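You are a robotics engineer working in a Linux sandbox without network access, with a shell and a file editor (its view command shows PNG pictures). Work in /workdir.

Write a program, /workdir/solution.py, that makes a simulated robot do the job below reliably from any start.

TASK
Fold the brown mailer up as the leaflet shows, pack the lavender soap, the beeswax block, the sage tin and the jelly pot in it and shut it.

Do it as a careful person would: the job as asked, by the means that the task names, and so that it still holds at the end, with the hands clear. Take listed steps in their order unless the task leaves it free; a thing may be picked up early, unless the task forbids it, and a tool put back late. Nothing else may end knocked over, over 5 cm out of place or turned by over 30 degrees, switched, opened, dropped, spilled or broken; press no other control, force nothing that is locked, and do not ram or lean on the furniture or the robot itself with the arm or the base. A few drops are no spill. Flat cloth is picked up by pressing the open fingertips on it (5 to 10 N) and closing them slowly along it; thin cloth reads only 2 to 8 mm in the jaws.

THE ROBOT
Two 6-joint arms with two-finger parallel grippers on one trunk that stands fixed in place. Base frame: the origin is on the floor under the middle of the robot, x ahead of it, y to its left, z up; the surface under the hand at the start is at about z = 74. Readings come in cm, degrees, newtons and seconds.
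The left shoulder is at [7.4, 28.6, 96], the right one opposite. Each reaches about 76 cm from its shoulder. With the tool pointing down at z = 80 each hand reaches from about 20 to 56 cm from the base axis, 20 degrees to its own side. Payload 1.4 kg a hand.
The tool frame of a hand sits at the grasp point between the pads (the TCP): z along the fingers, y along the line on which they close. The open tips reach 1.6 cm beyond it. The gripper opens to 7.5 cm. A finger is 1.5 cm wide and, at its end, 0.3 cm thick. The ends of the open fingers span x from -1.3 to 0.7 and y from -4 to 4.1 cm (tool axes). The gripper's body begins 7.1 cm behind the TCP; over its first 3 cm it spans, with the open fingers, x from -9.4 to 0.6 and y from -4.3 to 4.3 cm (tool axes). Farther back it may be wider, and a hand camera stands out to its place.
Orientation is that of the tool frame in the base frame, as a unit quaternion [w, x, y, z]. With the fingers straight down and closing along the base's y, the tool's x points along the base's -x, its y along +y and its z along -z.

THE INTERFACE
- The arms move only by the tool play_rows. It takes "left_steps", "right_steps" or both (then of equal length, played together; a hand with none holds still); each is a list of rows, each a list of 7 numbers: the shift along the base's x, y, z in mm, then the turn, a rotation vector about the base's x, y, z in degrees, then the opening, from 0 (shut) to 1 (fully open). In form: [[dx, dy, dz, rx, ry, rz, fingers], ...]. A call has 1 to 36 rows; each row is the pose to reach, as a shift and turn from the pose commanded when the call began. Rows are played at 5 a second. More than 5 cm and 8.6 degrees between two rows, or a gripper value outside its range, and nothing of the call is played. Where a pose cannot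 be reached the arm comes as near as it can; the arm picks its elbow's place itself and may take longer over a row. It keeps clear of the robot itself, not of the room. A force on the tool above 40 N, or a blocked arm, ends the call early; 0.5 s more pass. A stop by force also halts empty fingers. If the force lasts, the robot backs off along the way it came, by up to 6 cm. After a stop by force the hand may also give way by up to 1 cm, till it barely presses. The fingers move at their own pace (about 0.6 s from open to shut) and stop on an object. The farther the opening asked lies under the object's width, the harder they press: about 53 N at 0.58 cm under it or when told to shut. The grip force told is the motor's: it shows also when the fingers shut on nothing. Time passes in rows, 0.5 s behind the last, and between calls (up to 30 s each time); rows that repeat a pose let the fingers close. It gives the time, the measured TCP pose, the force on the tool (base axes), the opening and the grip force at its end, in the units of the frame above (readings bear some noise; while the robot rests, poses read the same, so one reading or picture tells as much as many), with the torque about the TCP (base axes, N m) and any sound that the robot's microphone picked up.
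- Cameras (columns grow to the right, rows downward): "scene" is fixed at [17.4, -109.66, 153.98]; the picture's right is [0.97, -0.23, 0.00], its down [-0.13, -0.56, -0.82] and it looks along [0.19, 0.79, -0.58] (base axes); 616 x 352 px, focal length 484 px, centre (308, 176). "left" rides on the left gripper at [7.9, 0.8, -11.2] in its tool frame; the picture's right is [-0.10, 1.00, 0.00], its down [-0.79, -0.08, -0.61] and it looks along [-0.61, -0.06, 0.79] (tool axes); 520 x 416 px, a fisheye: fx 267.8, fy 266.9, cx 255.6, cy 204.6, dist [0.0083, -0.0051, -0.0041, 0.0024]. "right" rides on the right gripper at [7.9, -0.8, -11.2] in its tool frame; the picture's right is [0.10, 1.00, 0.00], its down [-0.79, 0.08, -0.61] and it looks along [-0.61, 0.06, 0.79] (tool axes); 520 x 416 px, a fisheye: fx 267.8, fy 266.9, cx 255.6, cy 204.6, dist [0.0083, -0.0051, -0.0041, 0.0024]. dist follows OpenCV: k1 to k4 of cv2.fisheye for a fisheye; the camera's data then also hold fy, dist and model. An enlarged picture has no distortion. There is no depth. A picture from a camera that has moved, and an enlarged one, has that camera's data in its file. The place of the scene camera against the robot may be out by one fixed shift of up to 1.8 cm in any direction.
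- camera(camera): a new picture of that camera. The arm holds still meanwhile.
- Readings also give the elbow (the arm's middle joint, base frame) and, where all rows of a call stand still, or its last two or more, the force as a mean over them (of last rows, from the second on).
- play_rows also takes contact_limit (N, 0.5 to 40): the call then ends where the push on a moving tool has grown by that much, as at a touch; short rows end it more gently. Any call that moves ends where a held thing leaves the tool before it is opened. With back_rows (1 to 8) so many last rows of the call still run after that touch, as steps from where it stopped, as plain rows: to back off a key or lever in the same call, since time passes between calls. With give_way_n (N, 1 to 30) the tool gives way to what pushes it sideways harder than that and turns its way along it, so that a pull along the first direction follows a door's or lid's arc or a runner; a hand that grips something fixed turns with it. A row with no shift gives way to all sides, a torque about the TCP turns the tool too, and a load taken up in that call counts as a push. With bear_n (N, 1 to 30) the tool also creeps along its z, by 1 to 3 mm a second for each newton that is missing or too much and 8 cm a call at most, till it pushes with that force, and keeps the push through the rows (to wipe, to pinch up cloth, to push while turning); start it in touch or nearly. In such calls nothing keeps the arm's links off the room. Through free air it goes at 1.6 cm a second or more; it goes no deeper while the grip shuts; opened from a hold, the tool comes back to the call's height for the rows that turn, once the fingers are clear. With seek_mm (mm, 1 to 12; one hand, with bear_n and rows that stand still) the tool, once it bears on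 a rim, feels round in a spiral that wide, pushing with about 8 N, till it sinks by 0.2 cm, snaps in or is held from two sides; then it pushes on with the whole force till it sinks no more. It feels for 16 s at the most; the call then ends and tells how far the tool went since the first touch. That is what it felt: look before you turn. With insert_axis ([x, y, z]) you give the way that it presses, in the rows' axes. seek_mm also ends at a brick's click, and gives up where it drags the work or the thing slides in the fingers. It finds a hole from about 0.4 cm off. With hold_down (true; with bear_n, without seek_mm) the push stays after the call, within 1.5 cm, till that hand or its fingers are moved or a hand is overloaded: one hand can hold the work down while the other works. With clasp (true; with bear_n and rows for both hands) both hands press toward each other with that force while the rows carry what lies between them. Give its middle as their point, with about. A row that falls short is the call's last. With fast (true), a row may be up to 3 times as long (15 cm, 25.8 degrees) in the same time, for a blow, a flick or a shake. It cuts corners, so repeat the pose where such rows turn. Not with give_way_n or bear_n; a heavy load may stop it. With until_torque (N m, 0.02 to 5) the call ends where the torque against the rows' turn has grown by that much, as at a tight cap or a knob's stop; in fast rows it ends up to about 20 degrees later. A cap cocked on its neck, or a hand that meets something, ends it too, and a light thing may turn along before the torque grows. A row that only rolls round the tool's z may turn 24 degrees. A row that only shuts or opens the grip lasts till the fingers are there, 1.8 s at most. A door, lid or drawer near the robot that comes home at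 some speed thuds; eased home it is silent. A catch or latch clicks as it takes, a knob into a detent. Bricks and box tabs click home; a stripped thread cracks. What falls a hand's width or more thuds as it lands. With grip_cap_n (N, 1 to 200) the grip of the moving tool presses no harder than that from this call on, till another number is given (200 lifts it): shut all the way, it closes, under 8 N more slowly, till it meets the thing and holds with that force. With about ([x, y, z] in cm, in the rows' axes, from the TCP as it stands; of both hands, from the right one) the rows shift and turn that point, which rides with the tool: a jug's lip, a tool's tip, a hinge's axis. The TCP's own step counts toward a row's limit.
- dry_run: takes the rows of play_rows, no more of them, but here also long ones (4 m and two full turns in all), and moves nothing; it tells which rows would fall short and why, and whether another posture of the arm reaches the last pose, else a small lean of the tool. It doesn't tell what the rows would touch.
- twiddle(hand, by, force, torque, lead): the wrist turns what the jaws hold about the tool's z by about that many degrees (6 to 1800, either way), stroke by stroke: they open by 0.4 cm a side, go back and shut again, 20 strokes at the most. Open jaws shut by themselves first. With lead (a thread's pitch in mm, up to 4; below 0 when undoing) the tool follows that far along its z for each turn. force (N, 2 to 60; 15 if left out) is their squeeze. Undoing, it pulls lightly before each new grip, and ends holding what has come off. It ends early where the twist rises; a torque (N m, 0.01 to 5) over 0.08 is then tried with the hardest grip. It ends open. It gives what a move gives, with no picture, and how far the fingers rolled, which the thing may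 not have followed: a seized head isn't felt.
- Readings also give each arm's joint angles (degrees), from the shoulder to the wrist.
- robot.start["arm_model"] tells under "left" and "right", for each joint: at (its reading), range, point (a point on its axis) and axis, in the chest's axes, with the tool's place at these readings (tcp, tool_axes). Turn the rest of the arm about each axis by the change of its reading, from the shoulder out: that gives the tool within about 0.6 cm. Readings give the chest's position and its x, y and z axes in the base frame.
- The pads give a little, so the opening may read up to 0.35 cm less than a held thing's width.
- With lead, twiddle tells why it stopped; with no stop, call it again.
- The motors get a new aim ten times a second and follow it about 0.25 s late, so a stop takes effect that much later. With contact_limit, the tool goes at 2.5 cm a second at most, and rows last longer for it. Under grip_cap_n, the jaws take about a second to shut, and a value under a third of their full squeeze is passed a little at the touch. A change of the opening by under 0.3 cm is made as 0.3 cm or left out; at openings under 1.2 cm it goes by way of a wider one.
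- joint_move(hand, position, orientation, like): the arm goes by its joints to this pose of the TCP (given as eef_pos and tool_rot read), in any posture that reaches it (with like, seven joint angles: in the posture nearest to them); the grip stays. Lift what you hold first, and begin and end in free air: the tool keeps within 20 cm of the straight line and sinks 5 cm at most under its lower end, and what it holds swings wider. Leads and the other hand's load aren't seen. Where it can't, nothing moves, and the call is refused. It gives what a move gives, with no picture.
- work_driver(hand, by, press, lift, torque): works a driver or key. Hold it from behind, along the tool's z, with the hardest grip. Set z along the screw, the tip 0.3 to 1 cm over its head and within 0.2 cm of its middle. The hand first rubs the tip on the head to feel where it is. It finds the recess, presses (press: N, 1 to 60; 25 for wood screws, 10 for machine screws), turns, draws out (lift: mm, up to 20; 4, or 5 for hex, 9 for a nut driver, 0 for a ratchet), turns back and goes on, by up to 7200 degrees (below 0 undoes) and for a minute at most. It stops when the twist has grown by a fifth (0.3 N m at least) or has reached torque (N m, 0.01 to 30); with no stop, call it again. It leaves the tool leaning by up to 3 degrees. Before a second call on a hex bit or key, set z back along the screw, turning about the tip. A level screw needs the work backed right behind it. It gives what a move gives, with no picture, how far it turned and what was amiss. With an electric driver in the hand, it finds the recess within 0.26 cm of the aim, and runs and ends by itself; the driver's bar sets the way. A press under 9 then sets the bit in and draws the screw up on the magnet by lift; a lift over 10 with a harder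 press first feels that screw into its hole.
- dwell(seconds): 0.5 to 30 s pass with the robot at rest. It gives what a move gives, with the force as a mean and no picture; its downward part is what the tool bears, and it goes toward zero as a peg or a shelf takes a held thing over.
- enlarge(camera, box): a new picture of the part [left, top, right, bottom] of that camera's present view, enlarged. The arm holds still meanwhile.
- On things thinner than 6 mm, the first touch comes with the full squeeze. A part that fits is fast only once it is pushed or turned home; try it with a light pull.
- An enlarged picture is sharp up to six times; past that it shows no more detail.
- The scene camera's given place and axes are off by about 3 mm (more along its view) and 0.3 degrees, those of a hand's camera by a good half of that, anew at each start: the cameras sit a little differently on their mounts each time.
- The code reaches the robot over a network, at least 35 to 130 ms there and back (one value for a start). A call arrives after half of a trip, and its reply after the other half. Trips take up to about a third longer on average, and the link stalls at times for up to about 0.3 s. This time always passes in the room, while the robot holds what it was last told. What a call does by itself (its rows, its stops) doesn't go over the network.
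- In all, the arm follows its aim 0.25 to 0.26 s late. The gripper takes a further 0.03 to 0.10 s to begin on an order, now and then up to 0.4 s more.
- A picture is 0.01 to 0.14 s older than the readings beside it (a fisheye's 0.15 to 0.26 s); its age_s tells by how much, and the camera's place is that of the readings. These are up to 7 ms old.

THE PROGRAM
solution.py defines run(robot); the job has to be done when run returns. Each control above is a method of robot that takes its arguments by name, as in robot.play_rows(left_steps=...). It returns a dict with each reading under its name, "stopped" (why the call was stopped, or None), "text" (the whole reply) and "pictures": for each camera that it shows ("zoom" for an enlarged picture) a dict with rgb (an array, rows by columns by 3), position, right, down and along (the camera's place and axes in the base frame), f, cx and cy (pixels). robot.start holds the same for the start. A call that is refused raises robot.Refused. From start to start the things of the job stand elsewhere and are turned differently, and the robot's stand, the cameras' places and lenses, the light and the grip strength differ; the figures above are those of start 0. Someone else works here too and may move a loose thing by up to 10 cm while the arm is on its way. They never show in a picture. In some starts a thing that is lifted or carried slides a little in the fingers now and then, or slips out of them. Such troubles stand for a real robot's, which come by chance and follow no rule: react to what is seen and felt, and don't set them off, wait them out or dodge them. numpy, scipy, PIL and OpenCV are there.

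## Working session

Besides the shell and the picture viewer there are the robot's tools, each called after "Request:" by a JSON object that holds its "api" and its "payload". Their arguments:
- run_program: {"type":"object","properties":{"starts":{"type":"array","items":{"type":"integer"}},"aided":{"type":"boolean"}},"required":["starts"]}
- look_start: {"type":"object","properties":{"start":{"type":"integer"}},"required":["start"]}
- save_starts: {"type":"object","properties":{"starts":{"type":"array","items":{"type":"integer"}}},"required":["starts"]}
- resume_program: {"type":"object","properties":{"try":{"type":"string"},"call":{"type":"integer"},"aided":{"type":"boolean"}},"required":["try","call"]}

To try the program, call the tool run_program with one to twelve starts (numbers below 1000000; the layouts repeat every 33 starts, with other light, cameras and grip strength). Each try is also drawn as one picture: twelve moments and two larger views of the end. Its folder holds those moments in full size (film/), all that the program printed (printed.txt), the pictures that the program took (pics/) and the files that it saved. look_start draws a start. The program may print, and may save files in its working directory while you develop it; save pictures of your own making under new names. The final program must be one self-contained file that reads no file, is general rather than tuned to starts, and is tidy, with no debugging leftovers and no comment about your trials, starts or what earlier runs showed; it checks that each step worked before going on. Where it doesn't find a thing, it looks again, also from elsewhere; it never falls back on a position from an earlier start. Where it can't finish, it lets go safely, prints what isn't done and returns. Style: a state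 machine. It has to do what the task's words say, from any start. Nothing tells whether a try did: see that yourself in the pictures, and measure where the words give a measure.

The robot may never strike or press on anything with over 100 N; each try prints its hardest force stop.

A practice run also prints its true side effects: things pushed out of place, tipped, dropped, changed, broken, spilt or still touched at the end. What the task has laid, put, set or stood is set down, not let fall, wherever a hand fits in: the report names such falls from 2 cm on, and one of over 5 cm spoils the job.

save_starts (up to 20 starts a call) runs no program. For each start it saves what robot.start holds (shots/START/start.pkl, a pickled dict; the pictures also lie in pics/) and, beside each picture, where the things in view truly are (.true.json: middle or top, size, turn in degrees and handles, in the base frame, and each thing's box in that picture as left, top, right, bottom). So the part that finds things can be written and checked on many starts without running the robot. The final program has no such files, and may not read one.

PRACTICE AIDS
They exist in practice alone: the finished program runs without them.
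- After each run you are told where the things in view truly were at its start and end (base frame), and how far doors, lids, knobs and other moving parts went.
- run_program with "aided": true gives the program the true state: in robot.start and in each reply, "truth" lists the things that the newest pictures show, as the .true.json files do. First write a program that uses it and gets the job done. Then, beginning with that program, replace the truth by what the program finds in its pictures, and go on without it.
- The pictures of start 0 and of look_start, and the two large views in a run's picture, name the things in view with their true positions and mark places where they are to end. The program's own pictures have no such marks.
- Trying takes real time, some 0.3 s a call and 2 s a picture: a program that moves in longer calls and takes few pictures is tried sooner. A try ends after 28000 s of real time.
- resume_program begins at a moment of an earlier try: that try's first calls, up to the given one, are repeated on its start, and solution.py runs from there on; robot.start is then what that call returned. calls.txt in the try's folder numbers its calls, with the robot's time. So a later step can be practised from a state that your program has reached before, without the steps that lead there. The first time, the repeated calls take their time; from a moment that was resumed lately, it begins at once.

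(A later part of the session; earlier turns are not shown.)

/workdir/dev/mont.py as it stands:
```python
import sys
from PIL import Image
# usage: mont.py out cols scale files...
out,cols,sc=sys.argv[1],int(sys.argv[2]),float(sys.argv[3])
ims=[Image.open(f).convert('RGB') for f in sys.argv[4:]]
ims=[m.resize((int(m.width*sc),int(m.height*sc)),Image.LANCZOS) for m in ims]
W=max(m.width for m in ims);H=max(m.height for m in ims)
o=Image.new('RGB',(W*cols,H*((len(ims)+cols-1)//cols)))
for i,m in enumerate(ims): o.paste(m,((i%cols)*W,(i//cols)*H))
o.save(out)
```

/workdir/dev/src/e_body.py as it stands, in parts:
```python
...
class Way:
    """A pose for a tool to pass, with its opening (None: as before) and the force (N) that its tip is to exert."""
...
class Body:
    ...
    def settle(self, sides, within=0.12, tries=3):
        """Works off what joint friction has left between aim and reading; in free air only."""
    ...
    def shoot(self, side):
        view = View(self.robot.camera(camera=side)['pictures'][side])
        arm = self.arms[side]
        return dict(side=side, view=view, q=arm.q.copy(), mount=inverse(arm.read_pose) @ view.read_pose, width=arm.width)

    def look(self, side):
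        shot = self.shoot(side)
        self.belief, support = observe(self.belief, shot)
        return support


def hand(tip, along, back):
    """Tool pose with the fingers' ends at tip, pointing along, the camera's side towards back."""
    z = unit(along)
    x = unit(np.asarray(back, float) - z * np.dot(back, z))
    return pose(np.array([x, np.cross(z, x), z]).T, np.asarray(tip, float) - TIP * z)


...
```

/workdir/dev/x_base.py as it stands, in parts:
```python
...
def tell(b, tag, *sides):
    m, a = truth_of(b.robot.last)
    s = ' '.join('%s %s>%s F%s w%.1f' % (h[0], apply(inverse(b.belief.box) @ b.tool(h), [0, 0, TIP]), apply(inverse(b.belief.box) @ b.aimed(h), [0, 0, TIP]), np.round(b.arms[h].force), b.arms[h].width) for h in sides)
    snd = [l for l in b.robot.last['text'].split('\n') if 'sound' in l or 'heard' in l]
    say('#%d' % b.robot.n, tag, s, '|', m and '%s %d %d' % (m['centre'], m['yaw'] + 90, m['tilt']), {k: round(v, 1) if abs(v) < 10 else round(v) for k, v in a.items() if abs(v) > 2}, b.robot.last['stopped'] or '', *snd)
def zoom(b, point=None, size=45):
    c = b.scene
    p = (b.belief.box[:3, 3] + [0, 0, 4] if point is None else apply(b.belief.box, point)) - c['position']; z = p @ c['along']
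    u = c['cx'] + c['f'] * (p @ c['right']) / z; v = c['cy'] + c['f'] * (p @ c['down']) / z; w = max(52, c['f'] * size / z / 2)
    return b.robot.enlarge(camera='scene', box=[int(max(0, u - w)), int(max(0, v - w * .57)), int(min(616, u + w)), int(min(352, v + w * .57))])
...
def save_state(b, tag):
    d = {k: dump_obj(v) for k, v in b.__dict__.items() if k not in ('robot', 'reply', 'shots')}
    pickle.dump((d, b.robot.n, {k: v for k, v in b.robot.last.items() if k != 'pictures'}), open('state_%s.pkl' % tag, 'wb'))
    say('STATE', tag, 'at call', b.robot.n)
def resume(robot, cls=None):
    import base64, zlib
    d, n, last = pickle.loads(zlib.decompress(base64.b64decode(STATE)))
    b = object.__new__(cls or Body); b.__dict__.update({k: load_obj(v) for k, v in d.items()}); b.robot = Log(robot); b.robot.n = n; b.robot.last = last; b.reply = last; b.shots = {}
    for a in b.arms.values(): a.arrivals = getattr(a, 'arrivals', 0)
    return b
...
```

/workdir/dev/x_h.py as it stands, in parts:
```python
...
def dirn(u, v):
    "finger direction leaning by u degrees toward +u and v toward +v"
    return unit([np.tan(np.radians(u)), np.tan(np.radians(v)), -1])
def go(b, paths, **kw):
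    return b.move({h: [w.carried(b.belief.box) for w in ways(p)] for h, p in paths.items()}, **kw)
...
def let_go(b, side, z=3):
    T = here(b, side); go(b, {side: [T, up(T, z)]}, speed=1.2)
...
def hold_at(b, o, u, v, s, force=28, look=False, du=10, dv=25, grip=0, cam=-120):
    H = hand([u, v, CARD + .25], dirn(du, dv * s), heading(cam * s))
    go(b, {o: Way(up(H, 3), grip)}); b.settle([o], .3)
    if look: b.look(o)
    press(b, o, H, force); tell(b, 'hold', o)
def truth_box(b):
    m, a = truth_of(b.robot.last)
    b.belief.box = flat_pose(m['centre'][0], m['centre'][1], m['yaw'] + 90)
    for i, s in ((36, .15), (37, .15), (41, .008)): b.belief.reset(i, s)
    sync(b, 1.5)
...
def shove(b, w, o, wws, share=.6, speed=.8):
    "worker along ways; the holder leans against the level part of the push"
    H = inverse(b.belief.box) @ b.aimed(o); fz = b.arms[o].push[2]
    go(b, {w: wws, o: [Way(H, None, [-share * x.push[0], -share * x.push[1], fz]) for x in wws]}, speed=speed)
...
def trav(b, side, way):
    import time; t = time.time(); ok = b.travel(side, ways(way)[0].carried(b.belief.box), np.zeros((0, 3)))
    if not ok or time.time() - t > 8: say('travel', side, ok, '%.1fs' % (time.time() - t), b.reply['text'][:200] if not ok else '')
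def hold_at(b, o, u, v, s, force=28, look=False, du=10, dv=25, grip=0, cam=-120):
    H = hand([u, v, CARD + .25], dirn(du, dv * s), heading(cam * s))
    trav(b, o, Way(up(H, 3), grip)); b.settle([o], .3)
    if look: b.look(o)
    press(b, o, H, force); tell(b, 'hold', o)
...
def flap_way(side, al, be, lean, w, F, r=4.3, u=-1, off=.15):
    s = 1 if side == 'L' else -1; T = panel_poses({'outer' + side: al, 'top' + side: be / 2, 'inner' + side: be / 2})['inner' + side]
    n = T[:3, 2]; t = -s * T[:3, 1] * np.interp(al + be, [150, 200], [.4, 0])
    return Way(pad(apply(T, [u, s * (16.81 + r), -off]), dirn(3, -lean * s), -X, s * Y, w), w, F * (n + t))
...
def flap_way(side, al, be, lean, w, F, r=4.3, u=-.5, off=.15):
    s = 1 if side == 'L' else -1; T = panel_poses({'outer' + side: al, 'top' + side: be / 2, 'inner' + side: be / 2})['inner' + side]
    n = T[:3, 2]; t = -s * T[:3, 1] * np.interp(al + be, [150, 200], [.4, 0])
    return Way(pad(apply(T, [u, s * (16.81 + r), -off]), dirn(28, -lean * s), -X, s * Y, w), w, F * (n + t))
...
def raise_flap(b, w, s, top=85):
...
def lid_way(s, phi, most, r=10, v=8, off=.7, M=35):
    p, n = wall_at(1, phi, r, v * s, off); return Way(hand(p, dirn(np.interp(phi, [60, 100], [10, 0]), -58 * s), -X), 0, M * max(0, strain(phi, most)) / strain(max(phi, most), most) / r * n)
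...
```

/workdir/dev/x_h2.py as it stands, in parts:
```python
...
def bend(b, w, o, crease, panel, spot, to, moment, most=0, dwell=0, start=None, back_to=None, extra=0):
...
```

```bash
cd /workdir/dev; cat x_base.py x_h.py x_h2.py x_e29.py; cat build.py last.sh pics.sh
```

```text
import json, pickle
class Log:
    """dev wrapper: records every call"""
    def __init__(s, robot):
        s.r = robot; s.start = robot.start; s.Refused = robot.Refused; s.log = []; s.last = robot.start
        s.f = open('log.pkl', 'wb'); s.n = 0; s.add('start', {}, robot.start)
    def add(s, name, kw, r):
        pickle.dump(dict(n=s.n, name=name, kw=kw, r={k: v for k, v in r.items() if k != 'pictures'}), s.f); s.f.flush()
    def __getattr__(s, name):
        def call(**kw):
            r = getattr(s.r, name)(**kw); s.n += 1; s.add(name, kw, r); s.last = r
            return r
        return call

np.set_printoptions(precision=1, suppress=True, linewidth=200)
TN = {'front wall': 'front', 'back wall': 'back', 'lid': 'lid', 'tuck flap': 'tuck'}
for _s, _n in (('L', 'left'), ('R', 'right')):
    TN.update({_n + ' outer wall': 'outer' + _s, _n + ' wall top': 'top' + _s, _n + ' inner wall': 'inner' + _s, _n + ' front ear': 'frontear' + _s, _n + ' back ear': 'backear' + _s, _n + ' lid wing': 'wing' + _s})
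def truth_of(r):
    T = {t['name']: t for t in r.get('truth', [])}
    return T.get('brown mailer'), {TN[n[13:]]: t['now'] for n, t in T.items() if n[13:] in TN}
def tell(b, tag, *sides):
    m, a = truth_of(b.robot.last)
    s = ' '.join('%s %s>%s F%s w%.1f' % (h[0], apply(inverse(b.belief.box) @ b.tool(h), [0, 0, TIP]), apply(inverse(b.belief.box) @ b.aimed(h), [0, 0, TIP]), np.round(b.arms[h].force), b.arms[h].width) for h in sides)
    snd = [l for l in b.robot.last['text'].split('\n') if 'sound' in l or 'heard' in l]
    say('#%d' % b.robot.n, tag, s, '|', m and '%s %d %d' % (m['centre'], m['yaw'] + 90, m['tilt']), {k: round(v, 1) if abs(v) < 10 else round(v) for k, v in a.items() if abs(v) > 2}, b.robot.last['stopped'] or '', *snd)
def zoom(b, point=None, size=45):
    c = b.scene
    p = (b.belief.box[:3, 3] + [0, 0, 4] if point is None else apply(b.belief.box, point)) - c['position']; z = p @ c['along']
    u = c['cx'] + c['f'] * (p @ c['right']) / z; v = c['cy'] + c['f'] * (p @ c['down']) / z; w = max(52, c['f'] * size / z / 2)
    return b.robot.enlarge(camera='scene', box=[int(max(0, u - w)), int(max(0, v - w * .57)), int(min(616, u + w)), int(min(352, v + w * .57))])
def dev_start(robot):
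    b = Body(Log(robot)); b.scene = {k: v for k, v in robot.start['pictures']['scene'].items() if k != 'rgb'}; m, _ = truth_of(robot.start)
    b.belief.box = flat_pose(m['centre'][0], m['centre'][1], m['yaw'] + 90)
    for i, s in ((36, .5), (37, .5), (41, .01)): b.belief.reset(i, s)
    return b
def dump_obj(o):
    if isinstance(o, (Belief, Chain, Arm)) or type(o).__name__ in ('Goods', 'Item'): return ('OBJ', type(o).__name__, {k: dump_obj(v) for k, v in o.__dict__.items()})
    if isinstance(o, dict): return {k: dump_obj(v) for k, v in o.items()}
    return o
def load_obj(o):
    if isinstance(o, tuple) and len(o) == 3 and isinstance(o[0], str) and o[0] == 'OBJ':
        r = object.__new__(globals()[o[1]]); r.__dict__.update({k: load_obj(v) for k, v in o[2].items()}); return r
    if isinstance(o, dict): return {k: load_obj(v) for k, v in o.items()}
    return o
def save_state(b, tag):
    d = {k: dump_obj(v) for k, v in b.__dict__.items() if k not in ('robot', 'reply', 'shots')}
    pickle.dump((d, b.robot.n, {k: v for k, v in b.robot.last.items() if k != 'pictures'}), open('state_%s.pkl' % tag, 'wb'))
    say('STATE', tag, 'at call', b.robot.n)
def resume(robot, cls=None):
    import base64, zlib
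    d, n, last = pickle.loads(zlib.decompress(base64.b64decode(STATE)))
    b = object.__new__(cls or Body); b.__dict__.update({k: load_obj(v) for k, v in d.items()}); b.robot = Log(robot); b.robot.n = n; b.robot.last = last; b.reply = last; b.shots = {}
    for a in b.arms.values(): a.arrivals = getattr(a, 'arrivals', 0)
    return b
def say(*a):
    with open('say.txt', 'a') as f: print(*a, file=f)

def dev_look(self, side):
    shot = self.shoot(side); prior = self.belief
    self.belief, share = observe(prior, shot)
    m, a = truth_of(self.robot.last); B = self.belief
    pickle.dump((dump_obj(prior), {k: v for k, v in shot.items() if k != 'view'}, {k: v for k, v in self.robot.last['pictures'][side].items()}, m, a), open('look_%d.pkl' % self.robot.n, 'wb'))
    say('   #%d look %s %s' % (self.robot.n, side[0], share and round(share, 2)), B.box[:2, 3], '%.1f' % yaw_of(B.box), ' '.join('%s %.0f~%.0f(%s)' % (k, v, B.doubts[k], '%.0f' % a[k] if k in a else '?') for k, v in B.angles.items() if prior.doubts[k] > 2.6))
    return share
Body.look = dev_look
def pad(tip, along, back, push, width):
    "the trailing finger's inner pad ends at tip"
    T = hand(tip, along, back)
    return T @ pose(p=[0, np.sign(T[:3, 1] @ push) * width / 2, 0])
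def dirn(u, v):
    "finger direction leaning by u degrees toward +u and v toward +v"
    return unit([np.tan(np.radians(u)), np.tan(np.radians(v)), -1])
def go(b, paths, **kw):
    return b.move({h: [w.carried(b.belief.box) for w in ways(p)] for h, p in paths.items()}, **kw)
def sync(b, spread=3):
    m, a = truth_of(b.robot.last)
    for k, v in a.items(): b.belief.expect(k, v, spread if abs(v) > 1 else .2)
def up(T, z): return pose(p=z * Z) @ T
def here(b, side): return inverse(b.belief.box) @ b.tool(side)
def press(b, side, T, force=18, height=CARD):
    go(b, {side: Way(up(T, -.3), None, -4 * Z)}, speed=.7); m = b.felt(side, TABLE + height)
    go(b, {side: Way(here(b, side), None, -force * Z)}); say('press miss %.2f' % m)
def let_go(b, side, z=3):
    T = here(b, side); go(b, {side: [T, up(T, z)]}, speed=1.2)
def tip_of(b, side): return apply(here(b, side), TIP * Z)
def flick(b, w, name, e, hd, back, F=4., fw=10, top=45):
    "friction lift"
    p = heading(hd); e = np.array([*e, .05])
    L = lambda tip: pad(tip, unit(-Z + np.tan(np.radians(fw)) * p), heading(back), p, 3)
    trav(b, w, Way(L(e - .9 * p + 1.5 * Z), 3)); b.settle([w]); b.belief.nudged(.2, .7); b.look(w)
    go(b, {w: [L(e - .9 * p - .5 * Z)]}, speed=.5); go(b, {w: Way(L(e - .9 * p), 3, -6 * Z)}, leading=0); m = b.felt(w, TABLE)
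    for f in (4, 2.5, 1, -.5, -2):
        go(b, {w: Way(L(e), 3, F * p - f * Z)}, speed=.5, leading=0); d = (here(b, w)[:3, 3] - L(e)[:3, 3]) @ p; tell(b, 'slide %.1f d=%.2f' % (f, d), w)
        if d > 0: break
    def arc(psi, f):
        T = panel_poses({name: psi})[name]
        return Way(L(apply(T, e)), 3, f * T[:3, :3] @ p + 4 * Z)
    go(b, {w: [arc(8, F), arc(25, F), arc(top, F)]}, speed=.8, ramp=4, leading=0); tell(b, 'lifted', w)
    T = here(b, w); go(b, {w: [T, pose(p=-4 * p) @ T]}, speed=1.2); tell(b, 'off', w)
def units(phi): return min(phi, 14) + .37 * max(phi - 14, 0)
def wall_way(e, phi, r, v, along, back, k=.03, off=.4):
    "e=+1 back wall, -1 front wall"
    a = np.radians(phi); out = np.array([e * np.cos(a), 0, np.sin(a)]); n = np.array([-e * np.sin(a), 0, np.cos(a)])
    return Way(hand(np.array([6.15 * e, v, .14]) + r * out - off * n, along, back), 0, k * 19 * units(phi) / r * n)
def spatula(s, e, lean=62, yaw=22, width=4):
    a = np.cos(np.radians(yaw)) * leaning(-90 * s, lean) + np.sin(np.radians(yaw)) * e * X
    return lambda tip: pad(tip, a, -e * X, Z, width)
def wall_pt(e, phi, r, v, off=.14):
    a = np.radians(phi); out = np.array([e * np.cos(a), 0, np.sin(a)]); n = np.array([-e * np.sin(a), 0, np.cos(a)])
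    return np.array([6.15 * e, v, .14]) + r * out - off * n, 19 * (units(phi) + 3) / r * n
def insist(b, w, T, f, extra, k, tag='', rounds=3, speed=.7, grip=None):
    "go to T pushing with k*f + extra; raise k until the tip is there along f"
    n = unit(f)
    for i in range(rounds):
        go(b, {w: Way(T, grip, k * f + extra)}, speed=speed)
        lag = apply(T, TIP * Z) - tip_of(b, w); d = lag @ n
        if abs(d) < .35 or (d < 0 and i): break
        k = np.clip(k + 2.2 * d / np.linalg.norm(f), 0, 22 / np.linalg.norm(f))
        if d < 0: break
    tell(b, '%s k=%.3f F=%.1f lag=%.1f n=%d' % (tag, k, k * np.linalg.norm(f), d, i), w)
    return k
def hold_at(b, o, u, v, s, force=28, look=False, du=10, dv=25, grip=0, cam=-120):
    H = hand([u, v, CARD + .25], dirn(du, dv * s), heading(cam * s))
    go(b, {o: Way(up(H, 3), grip)}); b.settle([o], .3)
    if look: b.look(o)
    press(b, o, H, force); tell(b, 'hold', o)
def truth_box(b):
    m, a = truth_of(b.robot.last)
    b.belief.box = flat_pose(m['centre'][0], m['centre'][1], m['yaw'] + 90)
    for i, s in ((36, .15), (37, .15), (41, .008)): b.belief.reset(i, s)
    sync(b, 1.5)
def rest_of(most): return .63 * max(most - 14, 0)
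def strain(phi, most): return phi - rest_of(max(phi, most))
def wall_at(e, phi, r, v, off):
    a = np.radians(phi); out = np.array([e * np.cos(a), 0, np.sin(a)]); n = np.array([-e * np.sin(a), 0, np.cos(a)])
    return np.array([6.15 * e, v, .14]) + r * out - off * n, n
def shove(b, w, o, wws, share=.6, speed=.8):
    "worker along ways; the holder leans against the level part of the push"
    H = inverse(b.belief.box) @ b.aimed(o); fz = b.arms[o].push[2]
    go(b, {w: wws, o: [Way(H, None, [-share * x.push[0], -share * x.push[1], fz]) for x in wws]}, speed=speed)
def on_panel(b, name, p, angles=None):
    T = panel_poses(angles or b.belief.angles)[name]; return apply(T, [*p, CARD / 2]), T[:3, :3]
def pinch(b, w, width=0): go(b, {w: Way(inverse(b.belief.box) @ b.aimed(w), width)}, hold=3)
def trav(b, side, way):
    import time; t = time.time(); ok = b.travel(side, ways(way)[0].carried(b.belief.box), np.zeros((0, 3)))
    if not ok or time.time() - t > 8: say('travel', side, ok, '%.1fs' % (time.time() - t), b.reply['text'][:200] if not ok else '')
def hold_at(b, o, u, v, s, force=28, look=False, du=10, dv=25, grip=0, cam=-120):
    H = hand([u, v, CARD + .25], dirn(du, dv * s), heading(cam * s))
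    trav(b, o, Way(up(H, 3), grip)); b.settle([o], .3)
    if look: b.look(o)
    press(b, o, H, force); tell(b, 'hold', o)
def overfold(b, w, o, s, most, to):
    hold_at(b, o, -1, -14.5 * s, s, 28, du=5, dv=32, cam=-170)
    F = lambda tip: hand(tip, dirn(0, -58 * s), -X)
    def at(phi, r=11, v=10.5, off=.6):
        p, n = wall_at(1, phi, r, v * s, off); return Way(F(p), 0, 35 * max(0, strain(phi, most)) / strain(max(phi, most), most) / r * n)
    a = rest_of(most) - 14
    trav(b, w, at(a, v=17)); b.settle([w]); b.look(w); go(b, {w: at(a)})
    shove(b, w, o, [at(p) for p in np.linspace(a, to, 8)[1:]]); tell(b, 'pushed', w, o); zoom(b)
    most = to; a = rest_of(most) - 14
    shove(b, w, o, [at(p) for p in np.linspace(to, a, 5)[1:]] + [at(a, v=17)]); let_go(b, o, 4); b.belief.expect('back', a + 10, 9); b.belief.nudged(.5, 2); b.look(w); b.look(o); tell(b, 'relaxed', w)
def ear_way(angles, name, psi, s, e, h=3.3, r=4.3, off=.4, most=0, M=10):
    T = panel_poses({**angles, name: psi})[name]; tip = apply(T, [e * (6.15 + h), s * (9.5 + r), -off])
    return Way(hand(tip, dirn(np.interp(psi, [0, 150], [8, 22]) * (e > 0), -np.interp(psi, [0, 90], [50, 42]) * s), [.36 if e > 0 else 0, s, 0]), 0, M / r * max(0, strain(psi, most)) / max(30, strain(max(psi, most), most)) * T[:3, 2])
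def fold_ear(b, w, o, name, s, e, to=150):
    A = b.belief.angles; W = lambda p, **k: ear_way(A, name, p, s, e, **k)
    trav(b, w, W(-12, r=8.5)); b.settle([w]); b.look(w); A = b.belief.angles
    go(b, {w: W(-12)}, speed=1); tell(b, 'behind', w)
    shove(b, w, o, [W(p) for p in np.linspace(0, to / 2, 5)], speed=1); tell(b, 'half', w)
    shove(b, w, o, [W(p) for p in np.linspace(to / 2, to, 5)[1:]], speed=1); tell(b, 'over', w); zoom(b)
    shove(b, w, o, [W(p, most=to) for p in np.linspace(to, rest_of(to) - 20, 5)[1:]], speed=1)
    go(b, {w: pose(p=[0, 5 * s, 3]) @ here(b, w)}); b.belief.expect(name, rest_of(to), 15); b.belief.nudged(.3, 1); b.look(w); tell(b, 'ear done', w)
def flap_way(side, al, be, lean, w, F, r=4.3, u=-1, off=.15):
    s = 1 if side == 'L' else -1; T = panel_poses({'outer' + side: al, 'top' + side: be / 2, 'inner' + side: be / 2})['inner' + side]
    n = T[:3, 2]; t = -s * T[:3, 1] * np.interp(al + be, [150, 200], [.4, 0])
    return Way(pad(apply(T, [u, s * (16.81 + r), -off]), dirn(3, -lean * s), -X, s * Y, w), w, F * (n + t))
def back_way(phi, s, most, r=8.5, v=7, off=.5, M=35):
    p, n = wall_at(1, phi, r, v * s, off)
    return Way(hand(p, dirn(np.interp(phi, [90, 150], [-18, 0]), -np.interp(phi, [100, 160], [56, 35]) * s), -X), 0, M * max(0, strain(phi, most)) / strain(max(phi, most), most) / r * n)
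def wing_way(s, phi, most, r=11, v=10.5, off=.6, M=35):
    p, n = wall_at(1, phi, r, v * s, off); return Way(hand(p, dirn(0, -58 * s), -X), 0, M * max(0, strain(phi, most)) / strain(max(phi, most), most) / r * n)
def crush_way(e, s, phi, F, r=5.3, v=3.5, off=.35, du=None):
    "closed finger of the hand on side s on the outer face of a wall"
    p, n = wall_at(e, phi, r, v * s, off); du = np.interp(phi, [95, 150], [-22, -5]) * e if du is None else du
    return Way(hand(p, dirn(du, -12 * s), heading(100 * s)), 0, F * unit(n - .5 * Z))
def crush_back(b, w, o, s, most, steps):
    hold_at(b, o, -1, -14.5 * s, s, 28, du=5, dv=32, cam=-170); a = b.belief.angles['back'] - 8
    trav(b, w, wing_way(s, a, most, v=17)); b.settle([w]); b.look(w); go(b, {w: wing_way(s, a, most)})
    shove(b, w, o, [wing_way(s, p, most) for p in np.linspace(a, 148, 8)[1:]]); tell(b, 'pushed', w, o)
    T = here(b, o); go(b, {o: [T, pose(p=[1, -4 * s, 3]) @ T]}, speed=1.2)
    b.belief.expect('back', 140, 5)
    C = lambda p, F: Way(crush_way(1, -s, p, 0).T, 0, -F * Z)
    trav(b, o, Way(up(C(140, 0).T, 2.5), 0)); b.settle([o], .3); tell(b, 'above', o)
    for p, F in steps:
        go(b, {o: C(p, F)}, speed=.7); tell(b, 'crush %d' % F, o)
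    zoom(b)
    go(b, {o: [C(155, 8), C(140, 0), up(C(140, 0).T, 3)]}, speed=.8); tell(b, 'back', o, w)
    hold_at(b, o, -1, -14.5 * s, s, 28, du=5, dv=32, cam=-170)
    shove(b, w, o, [wing_way(s, p, 170) for p in np.linspace(140, 70, 5)[1:]] + [wing_way(s, 70, 170, v=17)]); let_go(b, o, 4)
def wing_way(s, phi, most, r=11, v=10.5, off=.6, M=35):
    p, n = wall_at(1, phi, r, v * s, off); return Way(hand(p, dirn(np.interp(phi, [50, 100], [24, 0]), -58 * s), -X), 0, M * max(0, strain(phi, most)) / strain(max(phi, most), most) / r * n)
def fold_ear(b, w, o, name, s, e, to=146, h=1.7):
    A = b.belief.angles; W = lambda p, **k: ear_way(A, name, p, s, e, **{'h': h, **k})
    trav(b, w, W(-12, r=8.5, h=2.5)); b.settle([w]); b.look(w); A = b.belief.angles
    go(b, {w: W(-12)}, speed=1); tell(b, 'behind', w)
    shove(b, w, o, [W(p) for p in np.linspace(0, 35, 3)], speed=1); tell(b, 'third', w)
    shove(b, w, o, [W(p) for p in np.linspace(35, to / 2, 3)[1:]], speed=1); tell(b, 'half', w)
    shove(b, w, o, [W(p) for p in np.linspace(to / 2, to, 5)[1:]], speed=1); b.robot.dwell(seconds=20); tell(b, 'over', w)
    shove(b, w, o, [W(p, most=to) for p in np.linspace(to, 62, 5)[1:]], speed=1)
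    go(b, {w: pose(p=[0, 5 * s, 4]) @ here(b, w)}); b.belief.expect(name, 85, 8); b.belief.nudged(.3, 1); b.look(w); tell(b, 'ear done', w)
def ear_way(angles, name, psi, s, e, h=1.7, r=4.5, off=.4, most=0, M=10):
    T = panel_poses({**angles, name: psi})[name]; tip = apply(T, [e * (6.15 + h), s * (9.5 + r), -off - np.interp(psi, [0, 30], [.2, 0])])
    k = [0, 30, 60, 90, 120, 146]
    du, dv, roll = [np.interp(psi, k, v) for v in (((28, 28, 25, 8, -14, -20), (50, 50, 50, 52, 50, 46), (15, 15, 18, 22, 22, 15)) if e < 0 else ((-10, -12, 10, 20, 20, 20), (53, 53, 52, 50, 50, 50), (-30, -30, -30, -15, -15, -15)))]
    return Way(hand(tip, dirn(du, -dv * s), s * Y) @ pose(turn(Z, roll * s)), 0, M / r * max(0, strain(psi, most)) / max(30, strain(max(psi, most), most)) * T[:3, 2])
def ear_way(angles, name, psi, s, e, h=1.7, r=4.5, off=.4, most=0, M=10):
    T = panel_poses({**angles, name: psi})[name]; tip = apply(T, [e * (6.15 + h), s * (9.5 + r), -off - np.interp(psi, [0, 30], [.2, 0])])
    k = [0, 30, 60, 90, 120, 146]
    du, dv, roll = [np.interp(psi, k, v) for v in (((28, 28, 26, 12, 10, 10), (46, 46, 50, 50, 50, 50), (0, 0, 0, -5, -28, -30)) if e < 0 else ((-10, -8, 10, 20, 20, 22), (54, 53, 52, 50, 50, 48), (-30, -35, -25, -5, 0, 5)))]
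    return Way(hand(tip, dirn(du, -dv * s), s * Y) @ pose(turn(Z, roll * s)), 0, M / r * max(0, strain(psi, most)) / max(30, strain(max(psi, most), most)) * T[:3, 2])
def flap_way(side, al, be, lean, w, F, r=4.3, u=-.5, off=.15):
    s = 1 if side == 'L' else -1; T = panel_poses({'outer' + side: al, 'top' + side: be / 2, 'inner' + side: be / 2})['inner' + side]
    n = T[:3, 2]; t = -s * T[:3, 1] * np.interp(al + be, [150, 200], [.4, 0])
    return Way(pad(apply(T, [u, s * (16.81 + r), -off]), dirn(28, -lean * s), -X, s * Y, w), w, F * (n + t))
def front_way(phi, most=0, r=4.2, v=-6.5, F=None, off=.4, M=33):
    p, n = wall_at(-1, phi, r, v, off); lean = np.interp(phi, [60, 140], [45, 46])
    return Way(hand(p, leaning(15, lean), heading(-75)), 0, (M * max(0, strain(phi, most)) / max(strain(max(phi, most), most), 14) / r if F is None else F) * n)
def front_way(phi, most=0, r=4.2, v=3, F=None, off=.4, M=33, s=-1):
    p, n = wall_at(-1, phi, r, v, off)
    return Way(hand(p, leaning(-15 * s, 45), heading(75 * s)), 0, (M * max(0, strain(phi, most)) / max(strain(max(phi, most), most), 14) / r if F is None else F) * n)
def raise_flap(b, w, s, top=85):
    S = 'L' if s > 0 else 'R'
    p = -s * Y; e = np.array([-.5, 22.87 * s, .05]); L = lambda tip: pad(tip, unit(-Z + np.tan(np.radians(10)) * p), -X, p, 3)
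    trav(b, w, Way(L(e - .9 * p + 1.5 * Z), 3)); b.settle([w]); b.belief.nudged(.2, .7); b.look(w)
    go(b, {w: [L(e - .9 * p - .5 * Z)]}, speed=.5); go(b, {w: Way(L(e - .9 * p), 3, -6 * Z)}, leading=0); m = b.felt(w, TABLE); F = 4
    for f in (4, 2.5, 1, -.5, -2):
        go(b, {w: Way(L(e), 3, F * p - f * Z)}, speed=.5, leading=0); d = (here(b, w)[:3, 3] - L(e)[:3, 3]) @ p; tell(b, 'slide %.1f d=%.2f' % (f, d), w)
        if d > 0: break
    def arc(al, be, f, z, dz=0):
        T = panel_poses({'outer' + S: al, 'top' + S: be / 2, 'inner' + S: be / 2})['inner' + S]
        return Way(L(apply(T, e) - dz * Z), 3, f * p + z * Z)
    go(b, {w: [arc(3, 4, F, 4), arc(10, 12, F, 4), arc(25, 16, F, 3)]}, speed=.8, ramp=4, leading=0); tell(b, 'lifted', w)
    go(b, {w: [arc(40, 16, 3.5, 2, .2), arc(55, 16, 3, 1, .6), arc(70, 16, 2.5, 0, 1), arc(top, 16, 2.5, 0, 1.4)]}, speed=1.2); tell(b, 'up', w); zoom(b)
    go(b, {w: [arc(60, 10, 1, 0, 1.4), arc(35, 4, 0, 0, 1), up(arc(30, 4, 0, 0).T, 3)]}, speed=1.5); tell(b, 'off', w)
    b.belief.expect('outer' + S, 45, 10); b.belief.expect('top' + S, 2, 2.5); b.belief.expect('inner' + S, 2, 2.5)
def lid_way(s, phi, most, r=10, v=8, off=.7, M=35):
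    p, n = wall_at(1, phi, r, v * s, off); return Way(hand(p, dirn(np.interp(phi, [60, 100], [10, 0]), -58 * s), -X), 0, M * max(0, strain(phi, most)) / strain(max(phi, most), most) / r * n)
def nudge_walls(b, w, o, s):
    N = lambda p, **k: front_way(p, 150, v=5.5 * s, s=s, **k)
    trav(b, w, N(62, off=1.2)); b.settle([w]); go(b, {w: [N(75), N(90), N(96, F=2.5)]}, speed=.8); tell(b, 'front', w)
    go(b, {w: [N(80), N(62, off=1.2)]}); truth_box(b)
    trav(b, w, lid_way(s, 62, 150, v=17)); b.settle([w]); go(b, {w: lid_way(s, 62, 150)})
    go(b, {w: [lid_way(s, p, 150) for p in (75, 90, 100)]}, speed=1); tell(b, 'back', w)
    go(b, {w: [lid_way(s, p, 150) for p in (90, 75)] + [lid_way(s, 75, 150, v=18)]}); tell(b, 'back off', w); truth_box(b)
NONE = np.zeros((0, 3))
def spot_on(angles, name, spot):
    "point on the outer face of a panel, and the direction that folds it"
    T = panel_poses(angles)[name]; return apply(T, [*spot, 0]), T[:3, 2]
def lever_of(angles, crease, point):
    T = panel_poses(angles)[crease]; return np.linalg.norm(np.cross(T[:3, :3] @ PANELS[crease][2], point - apply(T, PANELS[crease][1])))
def angle_of(angles, crease, panel, spot, point):
    "fold angle at which the spot lies in the direction of point"
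    T = panel_poses(angles)[crease]; o = apply(T, PANELS[crease][1])
    return angles[crease] + angle_about(T[:3, :3] @ PANELS[crease][2], spot_on(angles, panel, spot)[0] - o, point - o)
def describe(T):
    z = T[:3, 2]; return '(%d %d c%d)' % (np.degrees(np.arctan2(z[0], -z[2])), np.degrees(np.arctan2(z[1], -z[2])), yaw_of(T))
def bend(b, w, o, crease, panel, spot, to, moment, most=0, dwell=0, start=None, back_to=None, extra=0):
    import time; t = time.time()
    A = b.belief.angles; a0 = A[crease] - 16 if start is None else start
    def station(a, A, m, off=0):
        B = {**A, crease: a}; p, n = spot_on(B, panel, spot); F = moment * max(0, strain(a, m)) / strain(143, 143) / lever_of(B, crease, p)
        return Station(touching(p - off * n, n), {**A, crease: max(a, A[crease])}, 0, F * n, dislike=(.15 + .04 * F) * np.linalg.norm(np.cross(ATTITUDES[:, :, 2], n), axis=1))
    marks = np.linspace(a0, to, 2 + int((to - a0) / 24))
    S = [station(a, A, most) for a in marks]; S.insert(0, Station(S[0].poses @ pose(p=-3.5 * Z), A))
    best, worst = b.choose(w, S, NONE); T0 = S[0].poses[best.pop(0)]
    say('bend', crease, 'worst %.1f' % worst, '%.1fs' % (time.time() - t), *[describe(pose(ATTITUDES[i])) for i in best])
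    def way(a, A, m, off=0):
        k = np.interp(a, marks, np.arange(len(marks))); i = min(int(k), len(marks) - 2); s = station(a, A, m, off)
        return Way(blend(s.poses[best[i]], s.poses[best[i + 1]], k - i), 0, s.push)
    trav(b, w, Way(T0, 0)); b.settle([w]); b.look(w); A = b.belief.angles
    go(b, {w: way(a0, A, most)}, speed=1.2)
    shove(b, w, o, [way(a, A, most) for a in marks[1:]], speed=1); aim = to
    for i in range(3):
        T = here(b, w); n = spot_on({**A, crease: to}, panel, spot)[1]; got = angle_of({**A, crease: to}, crease, panel, spot, apply(T, TIP * Z) + np.abs(n @ T[:3, :2]) @ (.6, .3) * n)
        tell(b, 'at %d got %d' % (aim, got), w)
        if got > to - 3 or not dwell: break
        aim += min(1.2 * (to - got), 15); shove(b, w, o, [way(aim, A, most)])
    if dwell: b.robot.dwell(seconds=dwell); tell(b, 'dwelt', w)
    most = max(most, got); rest = rest_of(most); a1 = rest - 14 if back_to is None else back_to
    shove(b, w, o, [way(a, A, most + 10) for a in np.linspace(to, a1, 2 + int((to - a1) / 24))[1:]], speed=1.2)
    withdraw(b, w, 4.5); b.belief.expect(crease, rest, 8); b.belief.nudged(.3, 1); b.look(w); tell(b, crease + ' done', w)
    return most
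def withdraw(b, w, d):
    T = b.aimed(w); P = np.array([T @ pose(p=-x * Z) for x in np.linspace(d, 0, 10)]); room = b.belief.postures(w, P)[1]
    b.move({w: P[np.argmax(room > 4)]})
def run(robot):
    b = resume(robot); truth_box(b); w, o, s, S = 'right', 'left', -1, 'R'
    let_go(b, w, 3); trav(b, w, hand([-4, -22, 14], dirn(0, 30), -Y))
    hold_at(b, o, -1.5, 3, s, 24, du=14, dv=15, cam=-95, look=True); truth_box(b)
    bend(b, w, o, 'frontearR', 'frontearR', (-8.2, -13.5), 150, 8, dwell=15); truth_box(b)
    bend(b, w, o, 'backearR', 'backearR', (8.2, -13.5), 143, 8, dwell=15); truth_box(b)
    raise_flap(b, w, s, 80); truth_box(b)
    bend(b, w, o, 'front', 'front', (-10.5, -5.5), 96, 30, 143, back_to=70); truth_box(b)
    bend(b, w, o, 'back', 'lid', (16, -7.5), 98, 30, 143, back_to=72); truth_box(b)
    W = lambda *a, **k: flap_way(S, *a, **k)
    trav(b, w, W(25, 4, 35, 0, 0, r=8)); b.settle([w], .3); b.look(w)
    save_state(b, 'a')
    for row in (((30, 4, 35, 0, 0), (60, 8, 32, 0, 1.5), (88, 18, 28, 0, 3)), ((90, 35, 22, 0, 4), (90, 55, 15, 0, 4.5)), ((90, 72, 8, 3, 5), (90, 88, 0, 6.8, 5)), ((90, 105, 0, 6.2, 5), (90, 120, 0, 5, 5)), ((90, 135, 0, 4.1, 5), (90, 150, 0, 3.1, 4)), ((90, 165, 0, 2.1, 2), (90, 180, 0, .9, 0))):
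        shove(b, w, o, [W(*a) for a in row]); tell(b, 'roll %d' % row[-1][1], w); zoom(b)
    go(b, {w: W(90, 180, 0, .3, 0)}, hold=3); tell(b, 'squeezed', w)
    go(b, {w: Way(W(90, 180, 0, .9, 0).T, 3)}, hold=2); let_go(b, w, 8); tell(b, 'open', w); zoom(b); b.shoot(w)
    save_state(b, 'b')
import sys,glob
def text(extra=()):
    return ''.join(open(f).read() for f in sorted(glob.glob('/workdir/dev/src/*.py')))+''.join('\n\n'+open(f).read() for f in extra)
if __name__=='__main__':
    import base64,zlib
    args=[a for a in sys.argv[1:] if ':' not in a]; t=text(['/workdir/dev/x_base.py']+['/workdir/dev/'+a for a in args] if args else [])
    for a in sys.argv[1:]:
        if ':' in a:
            k,tag=a.split(':'); f=glob.glob('/workdir/runs/%s*/state_%s.pkl'%(k,tag))[0]
            import pickle; print(f, 'call', pickle.load(open(f,'rb'))[1])
            t+='\nSTATE=%r\n'%base64.b64encode(zlib.compress(open(f,'rb').read()))
    compile(t,'solution.py','exec')
    open('/workdir/solution.py','w').write(t)
#!/bin/bash
# prints say.txt (and any traceback) of the newest run(s)
n=$(ls /workdir/runs | sed 's/_.*//' | sort -n | tail -1)
for d in /workdir/runs/${n}_*; do echo "== $d"; cat $d/say.txt 2>/dev/null | tail -n ${1:-100}; tail -n 12 $d/printed.txt; done
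#!/bin/bash
# montage of pictures of the newest run: pics.sh pattern cols scale [tail n]
n=$(ls /workdir/runs | sed 's/_.*//' | sort -n | tail -1)
cd /workdir/dev; python3 mont.py m.png ${2:-3} ${3:-1} $(ls /workdir/runs/${n}_*/pics/*${1}*.png | sort -V | tail -n ${4:-12})
```

```bash
cd /workdir/dev; ./last.sh 60 | cut -c1-330; ./pics.sh zoom 4 0.7 8
```

```text
== /workdir/runs/057_start15
   #350 look l 0.68 [44.2 -0.6] 3.1 
press miss 0.56
#352 hold l [-2.8  3.8 -0.3]>[-2.1  3.5  0.4] F[ 2. -1. 22.] w0.0 | [44.3, -0.5, 74.1] 3 0 {'frontearL': 95, 'front': 89, 'backearL': 92, 'outerL': 40, 'back': 84, 'wingL': 36} 
bend frontearR worst 0.3 2.4s (40 0 c154) (50 0 c150) (49 14 c147) (47 27 c147) (42 36 c150) (36 42 c153) (27 47 c157) (27 47 c157) (14 49 c162)
   #357 look r 0.86 [44.4 -0.5] 3.0 
#359 at 150 got 154 r [-3.7 -6.1  2.4]>[-3.5 -6.4  2.2] F[-2. -2.  1.] w0.0 | [44.3, -0.5, 74.1] 3 0 {'frontearR': 148, 'frontearL': 95, 'front': 82, 'backearL': 92, 'outerL': 40, 'back': 84} 
#360 dwelt r [-3.7 -6.1  2.4]>[-3.5 -6.4  2.2] F[-2. -2.  1.] w0.0 | [44.3, -0.5, 74.1] 3 0 {'frontearR': 153, 'frontearL': 95, 'front': 82, 'backearL': 92, 'outerL': 40, 'back': 84} 
   #363 look r 0.64 [44.1 -0.7] 3.1 frontearR 89~8(92)
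#363 frontearR done r [ -3.8 -13.1   5.5]>[ -4.4 -13.3   5.2] F[ 2.  1. -1.] w0.0 | [44.3, -0.5, 74.1] 3 0 {'frontearR': 92, 'frontearL': 95, 'front': 82, 'backearL': 92, 'outerL': 40, 'back': 84} 
bend backearR worst 0.4 1.5s (0 50 c180) (-5 59 c-178) (-5 59 c-178) (-5 59 c-178) (14 59 c175) (31 58 c159) (50 67 c155) (50 67 c155)
   #368 look r 0.79 [44.3 -0.5] 2.9 
#370 at 143 got 150 r [ 4.2 -6.4  3.2]>[ 3.8 -6.6  2.7] F[-2. -2.  3.] w0.0 | [44.3, -0.5, 74.1] 3 0 {'backearR': 149, 'frontearL': 95, 'front': 82, 'frontearR': 92, 'back': 70, 'outerL': 40, 'backearL': 92} 
#371 dwelt r [ 4.2 -6.4  3.2]>[ 3.8 -6.6  2.7] F[-2. -2.  3.] w0.0 | [44.3, -0.5, 74.1] 3 0 {'backearR': 150, 'frontearL': 95, 'front': 82, 'frontearR': 92, 'back': 69, 'outerL': 40, 'backearL': 92} 
   #374 look r 0.4 [43.9 -0.7] 1.9 backearR 86~8(90)
#374 backearR done r [  2.8 -14.7   3.7]>[  2.8 -14.8   4.7] F[ 0. -0. -2.] w0.0 | [44.3, -0.5, 74.1] 3 0 {'frontearL': 95, 'front': 82, 'backearR': 90, 'outerL': 40, 'backearL': 92, 'frontearR': 92, 'back': 69} 
   #376 look r 0.82 [44.3 -0.5] 2.3 
#379 slide 4.0 d=-0.56 r [ -0.3 -22.    0.4]>[ -0.5 -21.4   0.3] F[-1. -6.  5.] w3.1 | [44.3, -0.4, 74.1] 3 0 {'frontearL': 95, 'front': 82, 'outerL': 40, 'backearL': 92, 'back': 69, 'frontearR': 92, 'backearR': 90} 
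#380 slide 2.5 d=0.26 r [ -0.4 -21.1   0.5]>[ -0.5 -21.4   0.3] F[-1. -4.  1.] w3.1 | [44.3, -0.4, 74.1] 3 0 {'frontearL': 95, 'front': 82, 'outerL': 40, 'backearL': 92, 'back': 69, 'frontearR': 92, 'backearR': 90} 
#381 lifted r [ -0.4 -19.1   7. ]>[ -0.6 -19.3   7.3] F[-0. -4. -0.] w3.1 | [44.3, -0.4, 74.1] 3 0 {'innerR': 14, 'frontearL': 95, 'front': 82, 'topR': 15, 'outerL': 40, 'backearL': 92, 'outerR': 17, 'back': 69, 'frontearR': 92, 'backearR': 90} 
#382 up r [-0.3 -7.7 12.4]>[-0.5 -8.9 11.9] F[-3. -3.  1.] w3.1 | [44.3, -0.4, 74.1] 3 0 {'innerR': 7.3, 'frontearL': 95, 'front': 82, 'topR': 8.1, 'outerL': 40, 'backearL': 92, 'back': 69, 'outerR': 86, 'frontearR': 92, 'backearR': 90} 
#384 off r [ -0.6 -18.8  10. ]>[ -0.5 -19.5  10.2] F[ 0.  2. -2.] w3.1 | [44.3, -0.4, 74.1] 3 0 {'frontearL': 95, 'front': 82, 'outerL': 40, 'backearL': 92, 'back': 69, 'outerR': 40, 'frontearR': 92} 
bend front worst 1.1 0.9s (29 31 c-40) (36 42 c-39) (36 42 c-39)
travel right True 17.5s 
   #390 look r 0.62 [44.3 -0.4] 2.9 
#392 at 96 got 96 r [-6.4 -5.2  4.8]>[-6.4 -5.5  4.6] F[-4. -1.  2.] w0.0 | [44.3, -0.4, 74.1] 3 0 {'frontearL': 95, 'front': 91, 'frontearR': 92, 'outerL': 40, 'backearL': 92, 'outerR': 40, 'back': 69, 'backearR': 90} 
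   #395 look r 0.67 [44.3 -0.5] 2.2 front 88~1(89)
#395 front done r [-9.8 -6.9  8.3]>[-10.3  -7.7   7.5] F[ 1.  2. -0.] w0.0 | [44.3, -0.4, 74.1] 3 0 {'frontearL': 95, 'front': 89, 'outerL': 40, 'backearL': 92, 'frontearR': 92, 'back': 69, 'outerR': 40} 
bend back worst 5.0 0.6s (14 69 c169) (66 55 c-179) (-3 39 c-163)
travel right True 16.6s 
   #401 look r 0.73 [44.4 -0.4] 2.9 
#404 at 98 got 94 r [ 6.1 -7.2 10.5]>[ 5.7 -7.5 10.4] F[-4.  0. -1.] w0.0 | [44.3, -0.4, 74.1] 3 0 {'wingR': 29, 'frontearL': 95, 'front': 89, 'backearL': 92, 'lid': 3.9, 'outerL': 40, 'backearR': 90, 'back': 92} 
   #407 look r 0.54 [44.5 -0.7] 1.8 back 99~1(92)
#407 back done r [ 7.3 -9.5 11.7]>[ 6.7 -9.4 11.6] F[ 3. -0. -1.] w0.0 | [44.3, -0.4, 74.1] 3 0 {'wingR': 50, 'frontearL': 95, 'front': 89, 'backearL': 92, 'outerL': 40, 'backearR': 90, 'back': 92, 'lid': 9.0} 
   #409 look r 0.4 [44.3 -0.4] 2.8 
STATE a at call 409
#410 roll 18 r [-0.9 -9.9 10.3]>[-0.5 -9.1 11.2] F[ 0. -4. -1.] w0.0 | [44.3, -0.4, 74.1] 3 0 {'frontearL': 95, 'front': 89, 'outerR': 90, 'outerL': 40, 'frontearR': 92, 'backearL': 92, 'wingR': 81, 'backearR': 90} 
#412 roll 55 r [-1.  -7.2  9. ]>[-0.5 -6.2  9.7] F[-0. -3.  3.] w0.0 | [44.3, -0.4, 74.1] 3 0 {'innerR': 14, 'topR': 39, 'frontearL': 95, 'front': 89, 'outerR': 90, 'frontearR': 93, 'outerL': 40, 'backearL': 92, 'backearR': 96, 'wingR': 59} 
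#414 roll 88 r [ -1.1 -10.2   8.8]>[-0.5 -8.5  7.3] F[-7. -6. 17.] w6.7 | [44.3, -0.4, 74.1] 3 0 {'topR': 50, 'innerR': 6.2, 'frontearL': 95, 'front': 89, 'outerR': 90, 'frontearR': 93, 'outerL': 40, 'backearL': 92, 'backearR': 98, 'wingR': 59} 
#416 roll 120 r [ -1. -10.   8.]>[-0.5 -7.9  4.9] F[-8. -6. 27.] w5.0 | [44.3, -0.4, 74.1] 3 0 {'topR': 58, 'innerR': 17, 'frontearL': 95, 'front': 89, 'outerR': 84, 'frontearR': 92, 'outerL': 40, 'backearR': 87, 'backearL': 92, 'wingR': 59} 
#418 roll 150 r [-0.9 -9.5  7.4]>[-0.5 -8.3  3. ] F[-12.  -4.  33.] w3.0 | [44.3, -0.4, 74.1] 3 0 {'innerR': 18, 'topR': 58, 'frontearL': 95, 'front': 89, 'outerR': 84, 'frontearR': 92, 'backearR': 87, 'outerL': 40, 'backearL': 92, 'wingR': 59} 
#420 roll 180 r [-0.5 -9.1  6.7]>[-0.5 -9.1  6.7] F[-1.  1.  3.] w2.7 | [44.3, -0.4, 74.1] 3 0 {'topR': 30, 'innerR': 83, 'outerR': 88, 'frontearR': 92, 'frontearL': 95, 'front': 89, 'backearR': 90, 'outerL': 40, 'backearL': 92, 'back': 71} stopped in row 2 (right hand): the force on the tool passed its limit at 52 N (the readin
#422 squeezed r [-0.5 -9.2  6.7]>[-0.5 -9.2  6.7] F[-2. -1.  6.] w1.5 | [44.3, -0.4, 74.1] 3 0 {'topR': 17, 'innerR': 104, 'outerR': 90, 'frontearR': 93, 'frontearL': 95, 'front': 89, 'backearR': 92, 'outerL': 40, 'backearL': 92, 'wingR': 59} 
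#424 open r [-0.4 -9.2  6.9]>[-0.4 -9.2  6.9] F[-2. -1.  5.] w2.0 | [44.3, -0.4, 74.1] 3 0 {'topR': 24, 'innerR': 89, 'outerR': 89, 'frontearL': 95, 'frontearR': 92, 'front': 89, 'backearR': 91, 'outerL': 40, 'backearL': 92, 'wingR': 59} 
STATE b at call 426
```

View /workdir/dev/m.png

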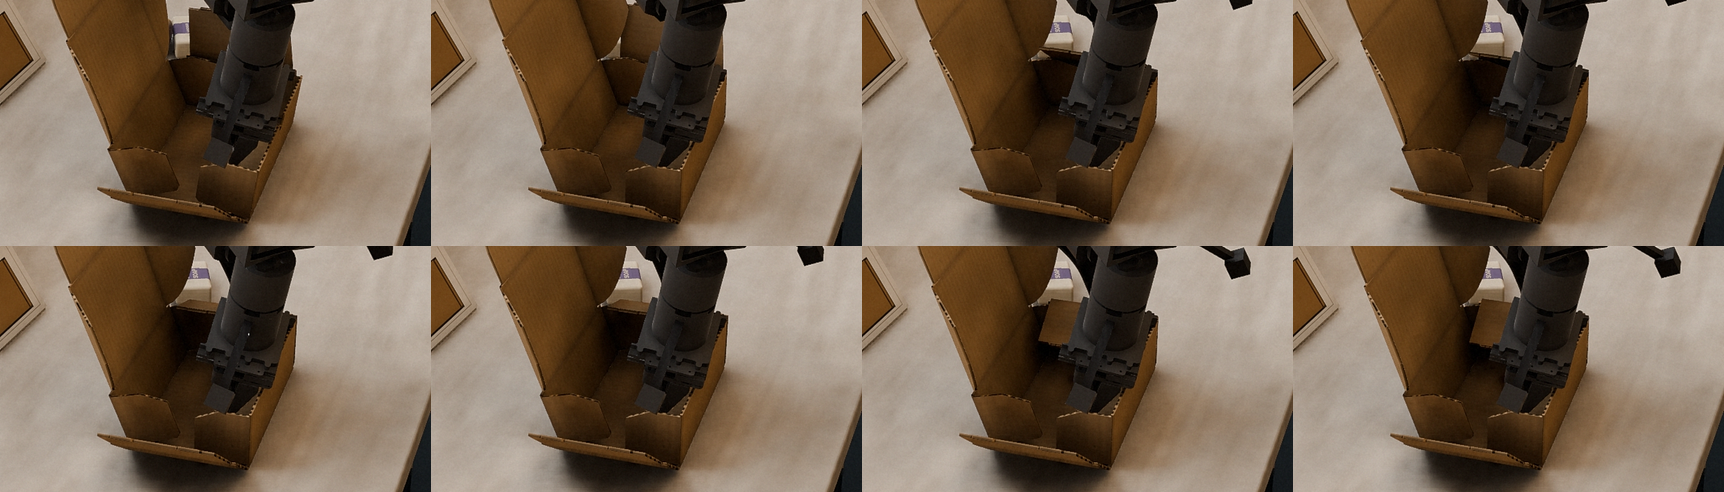

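```bash
cd /workdir/dev
cat > x_e30.py <<'E'
def run(robot):
    b = resume(robot); truth_box(b); w, o, s, S = 'right', 'left', -1, 'R'
    let_go(b, w, 3); trav(b, w, hand([-4, -22, 14], dirn(0, 30), -Y))
    hold_at(b, o, -1.5, 4.5, s, 24, du=14, dv=22, cam=-95, look=True); truth_box(b)
    bend(b, w, o, 'frontearR', 'frontearR', (-8.2, -13.5), 150, 8, dwell=15); truth_box(b)
    bend(b, w, o, 'backearR', 'backearR', (8.2, -13.5), 143, 8, dwell=15); truth_box(b)
    raise_flap(b, w, s, 80); truth_box(b)
    save_state(b, 'a')
    bend(b, w, o, 'front', 'front', (-10.5, -5.5), 96, 30, 143, back_to=70); truth_box(b)
    trav(b, w, lid_way(s, 62, 150, v=17)); b.settle([w]); go(b, {w: lid_way(s, 62, 150)})
    go(b, {w: [lid_way(s, p, 150) for p in (75, 90, 100)]}, speed=1); tell(b, 'back', w)
    go(b, {w: [lid_way(s, p, 150) for p in (90, 75)] + [lid_way(s, 75, 150, v=18)]}); tell(b, 'back off', w); truth_box(b)
    W = lambda *a, **k: flap_way(S, *a, **k)
    trav(b, w, W(25, 4, 35, 0, 0, r=8)); b.settle([w], .3); b.look(w)
    save_state(b, 'b')
    for row in (((30, 4, 35, 0, 0), (60, 8, 32, 0, 1.5), (88, 18, 28, 0, 3)), ((90, 35, 22, 0, 4), (90, 55, 15, 0, 4.5)), ((90, 72, 8, 3, 5), (90, 88, 0, 6.8, 5)), ((90, 105, 0, 6.2, 5), (90, 120, 0, 5, 5)), ((90, 135, 0, 4.1, 5), (90, 150, 0, 3.1, 4)), ((90, 165, 0, 2.1, 2), (90, 180, 0, .9, 0))):
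        shove(b, w, o, [W(*a) for a in row]); tell(b, 'roll %d' % row[-1][1], w); zoom(b)
    go(b, {w: W(90, 180, 0, .3, 0)}, hold=3); tell(b, 'squeezed', w)
    go(b, {w: Way(W(90, 180, 0, .9, 0).T, 3)}, hold=2); let_go(b, w, 8); tell(b, 'open', w); zoom(b); b.shoot(w)
    save_state(b, 'c')
E
python3 build.py x_h.py x_h2.py x_e30.py 054:a
```

```text
/workdir/runs/054_start15/state_a.pkl call 343
```

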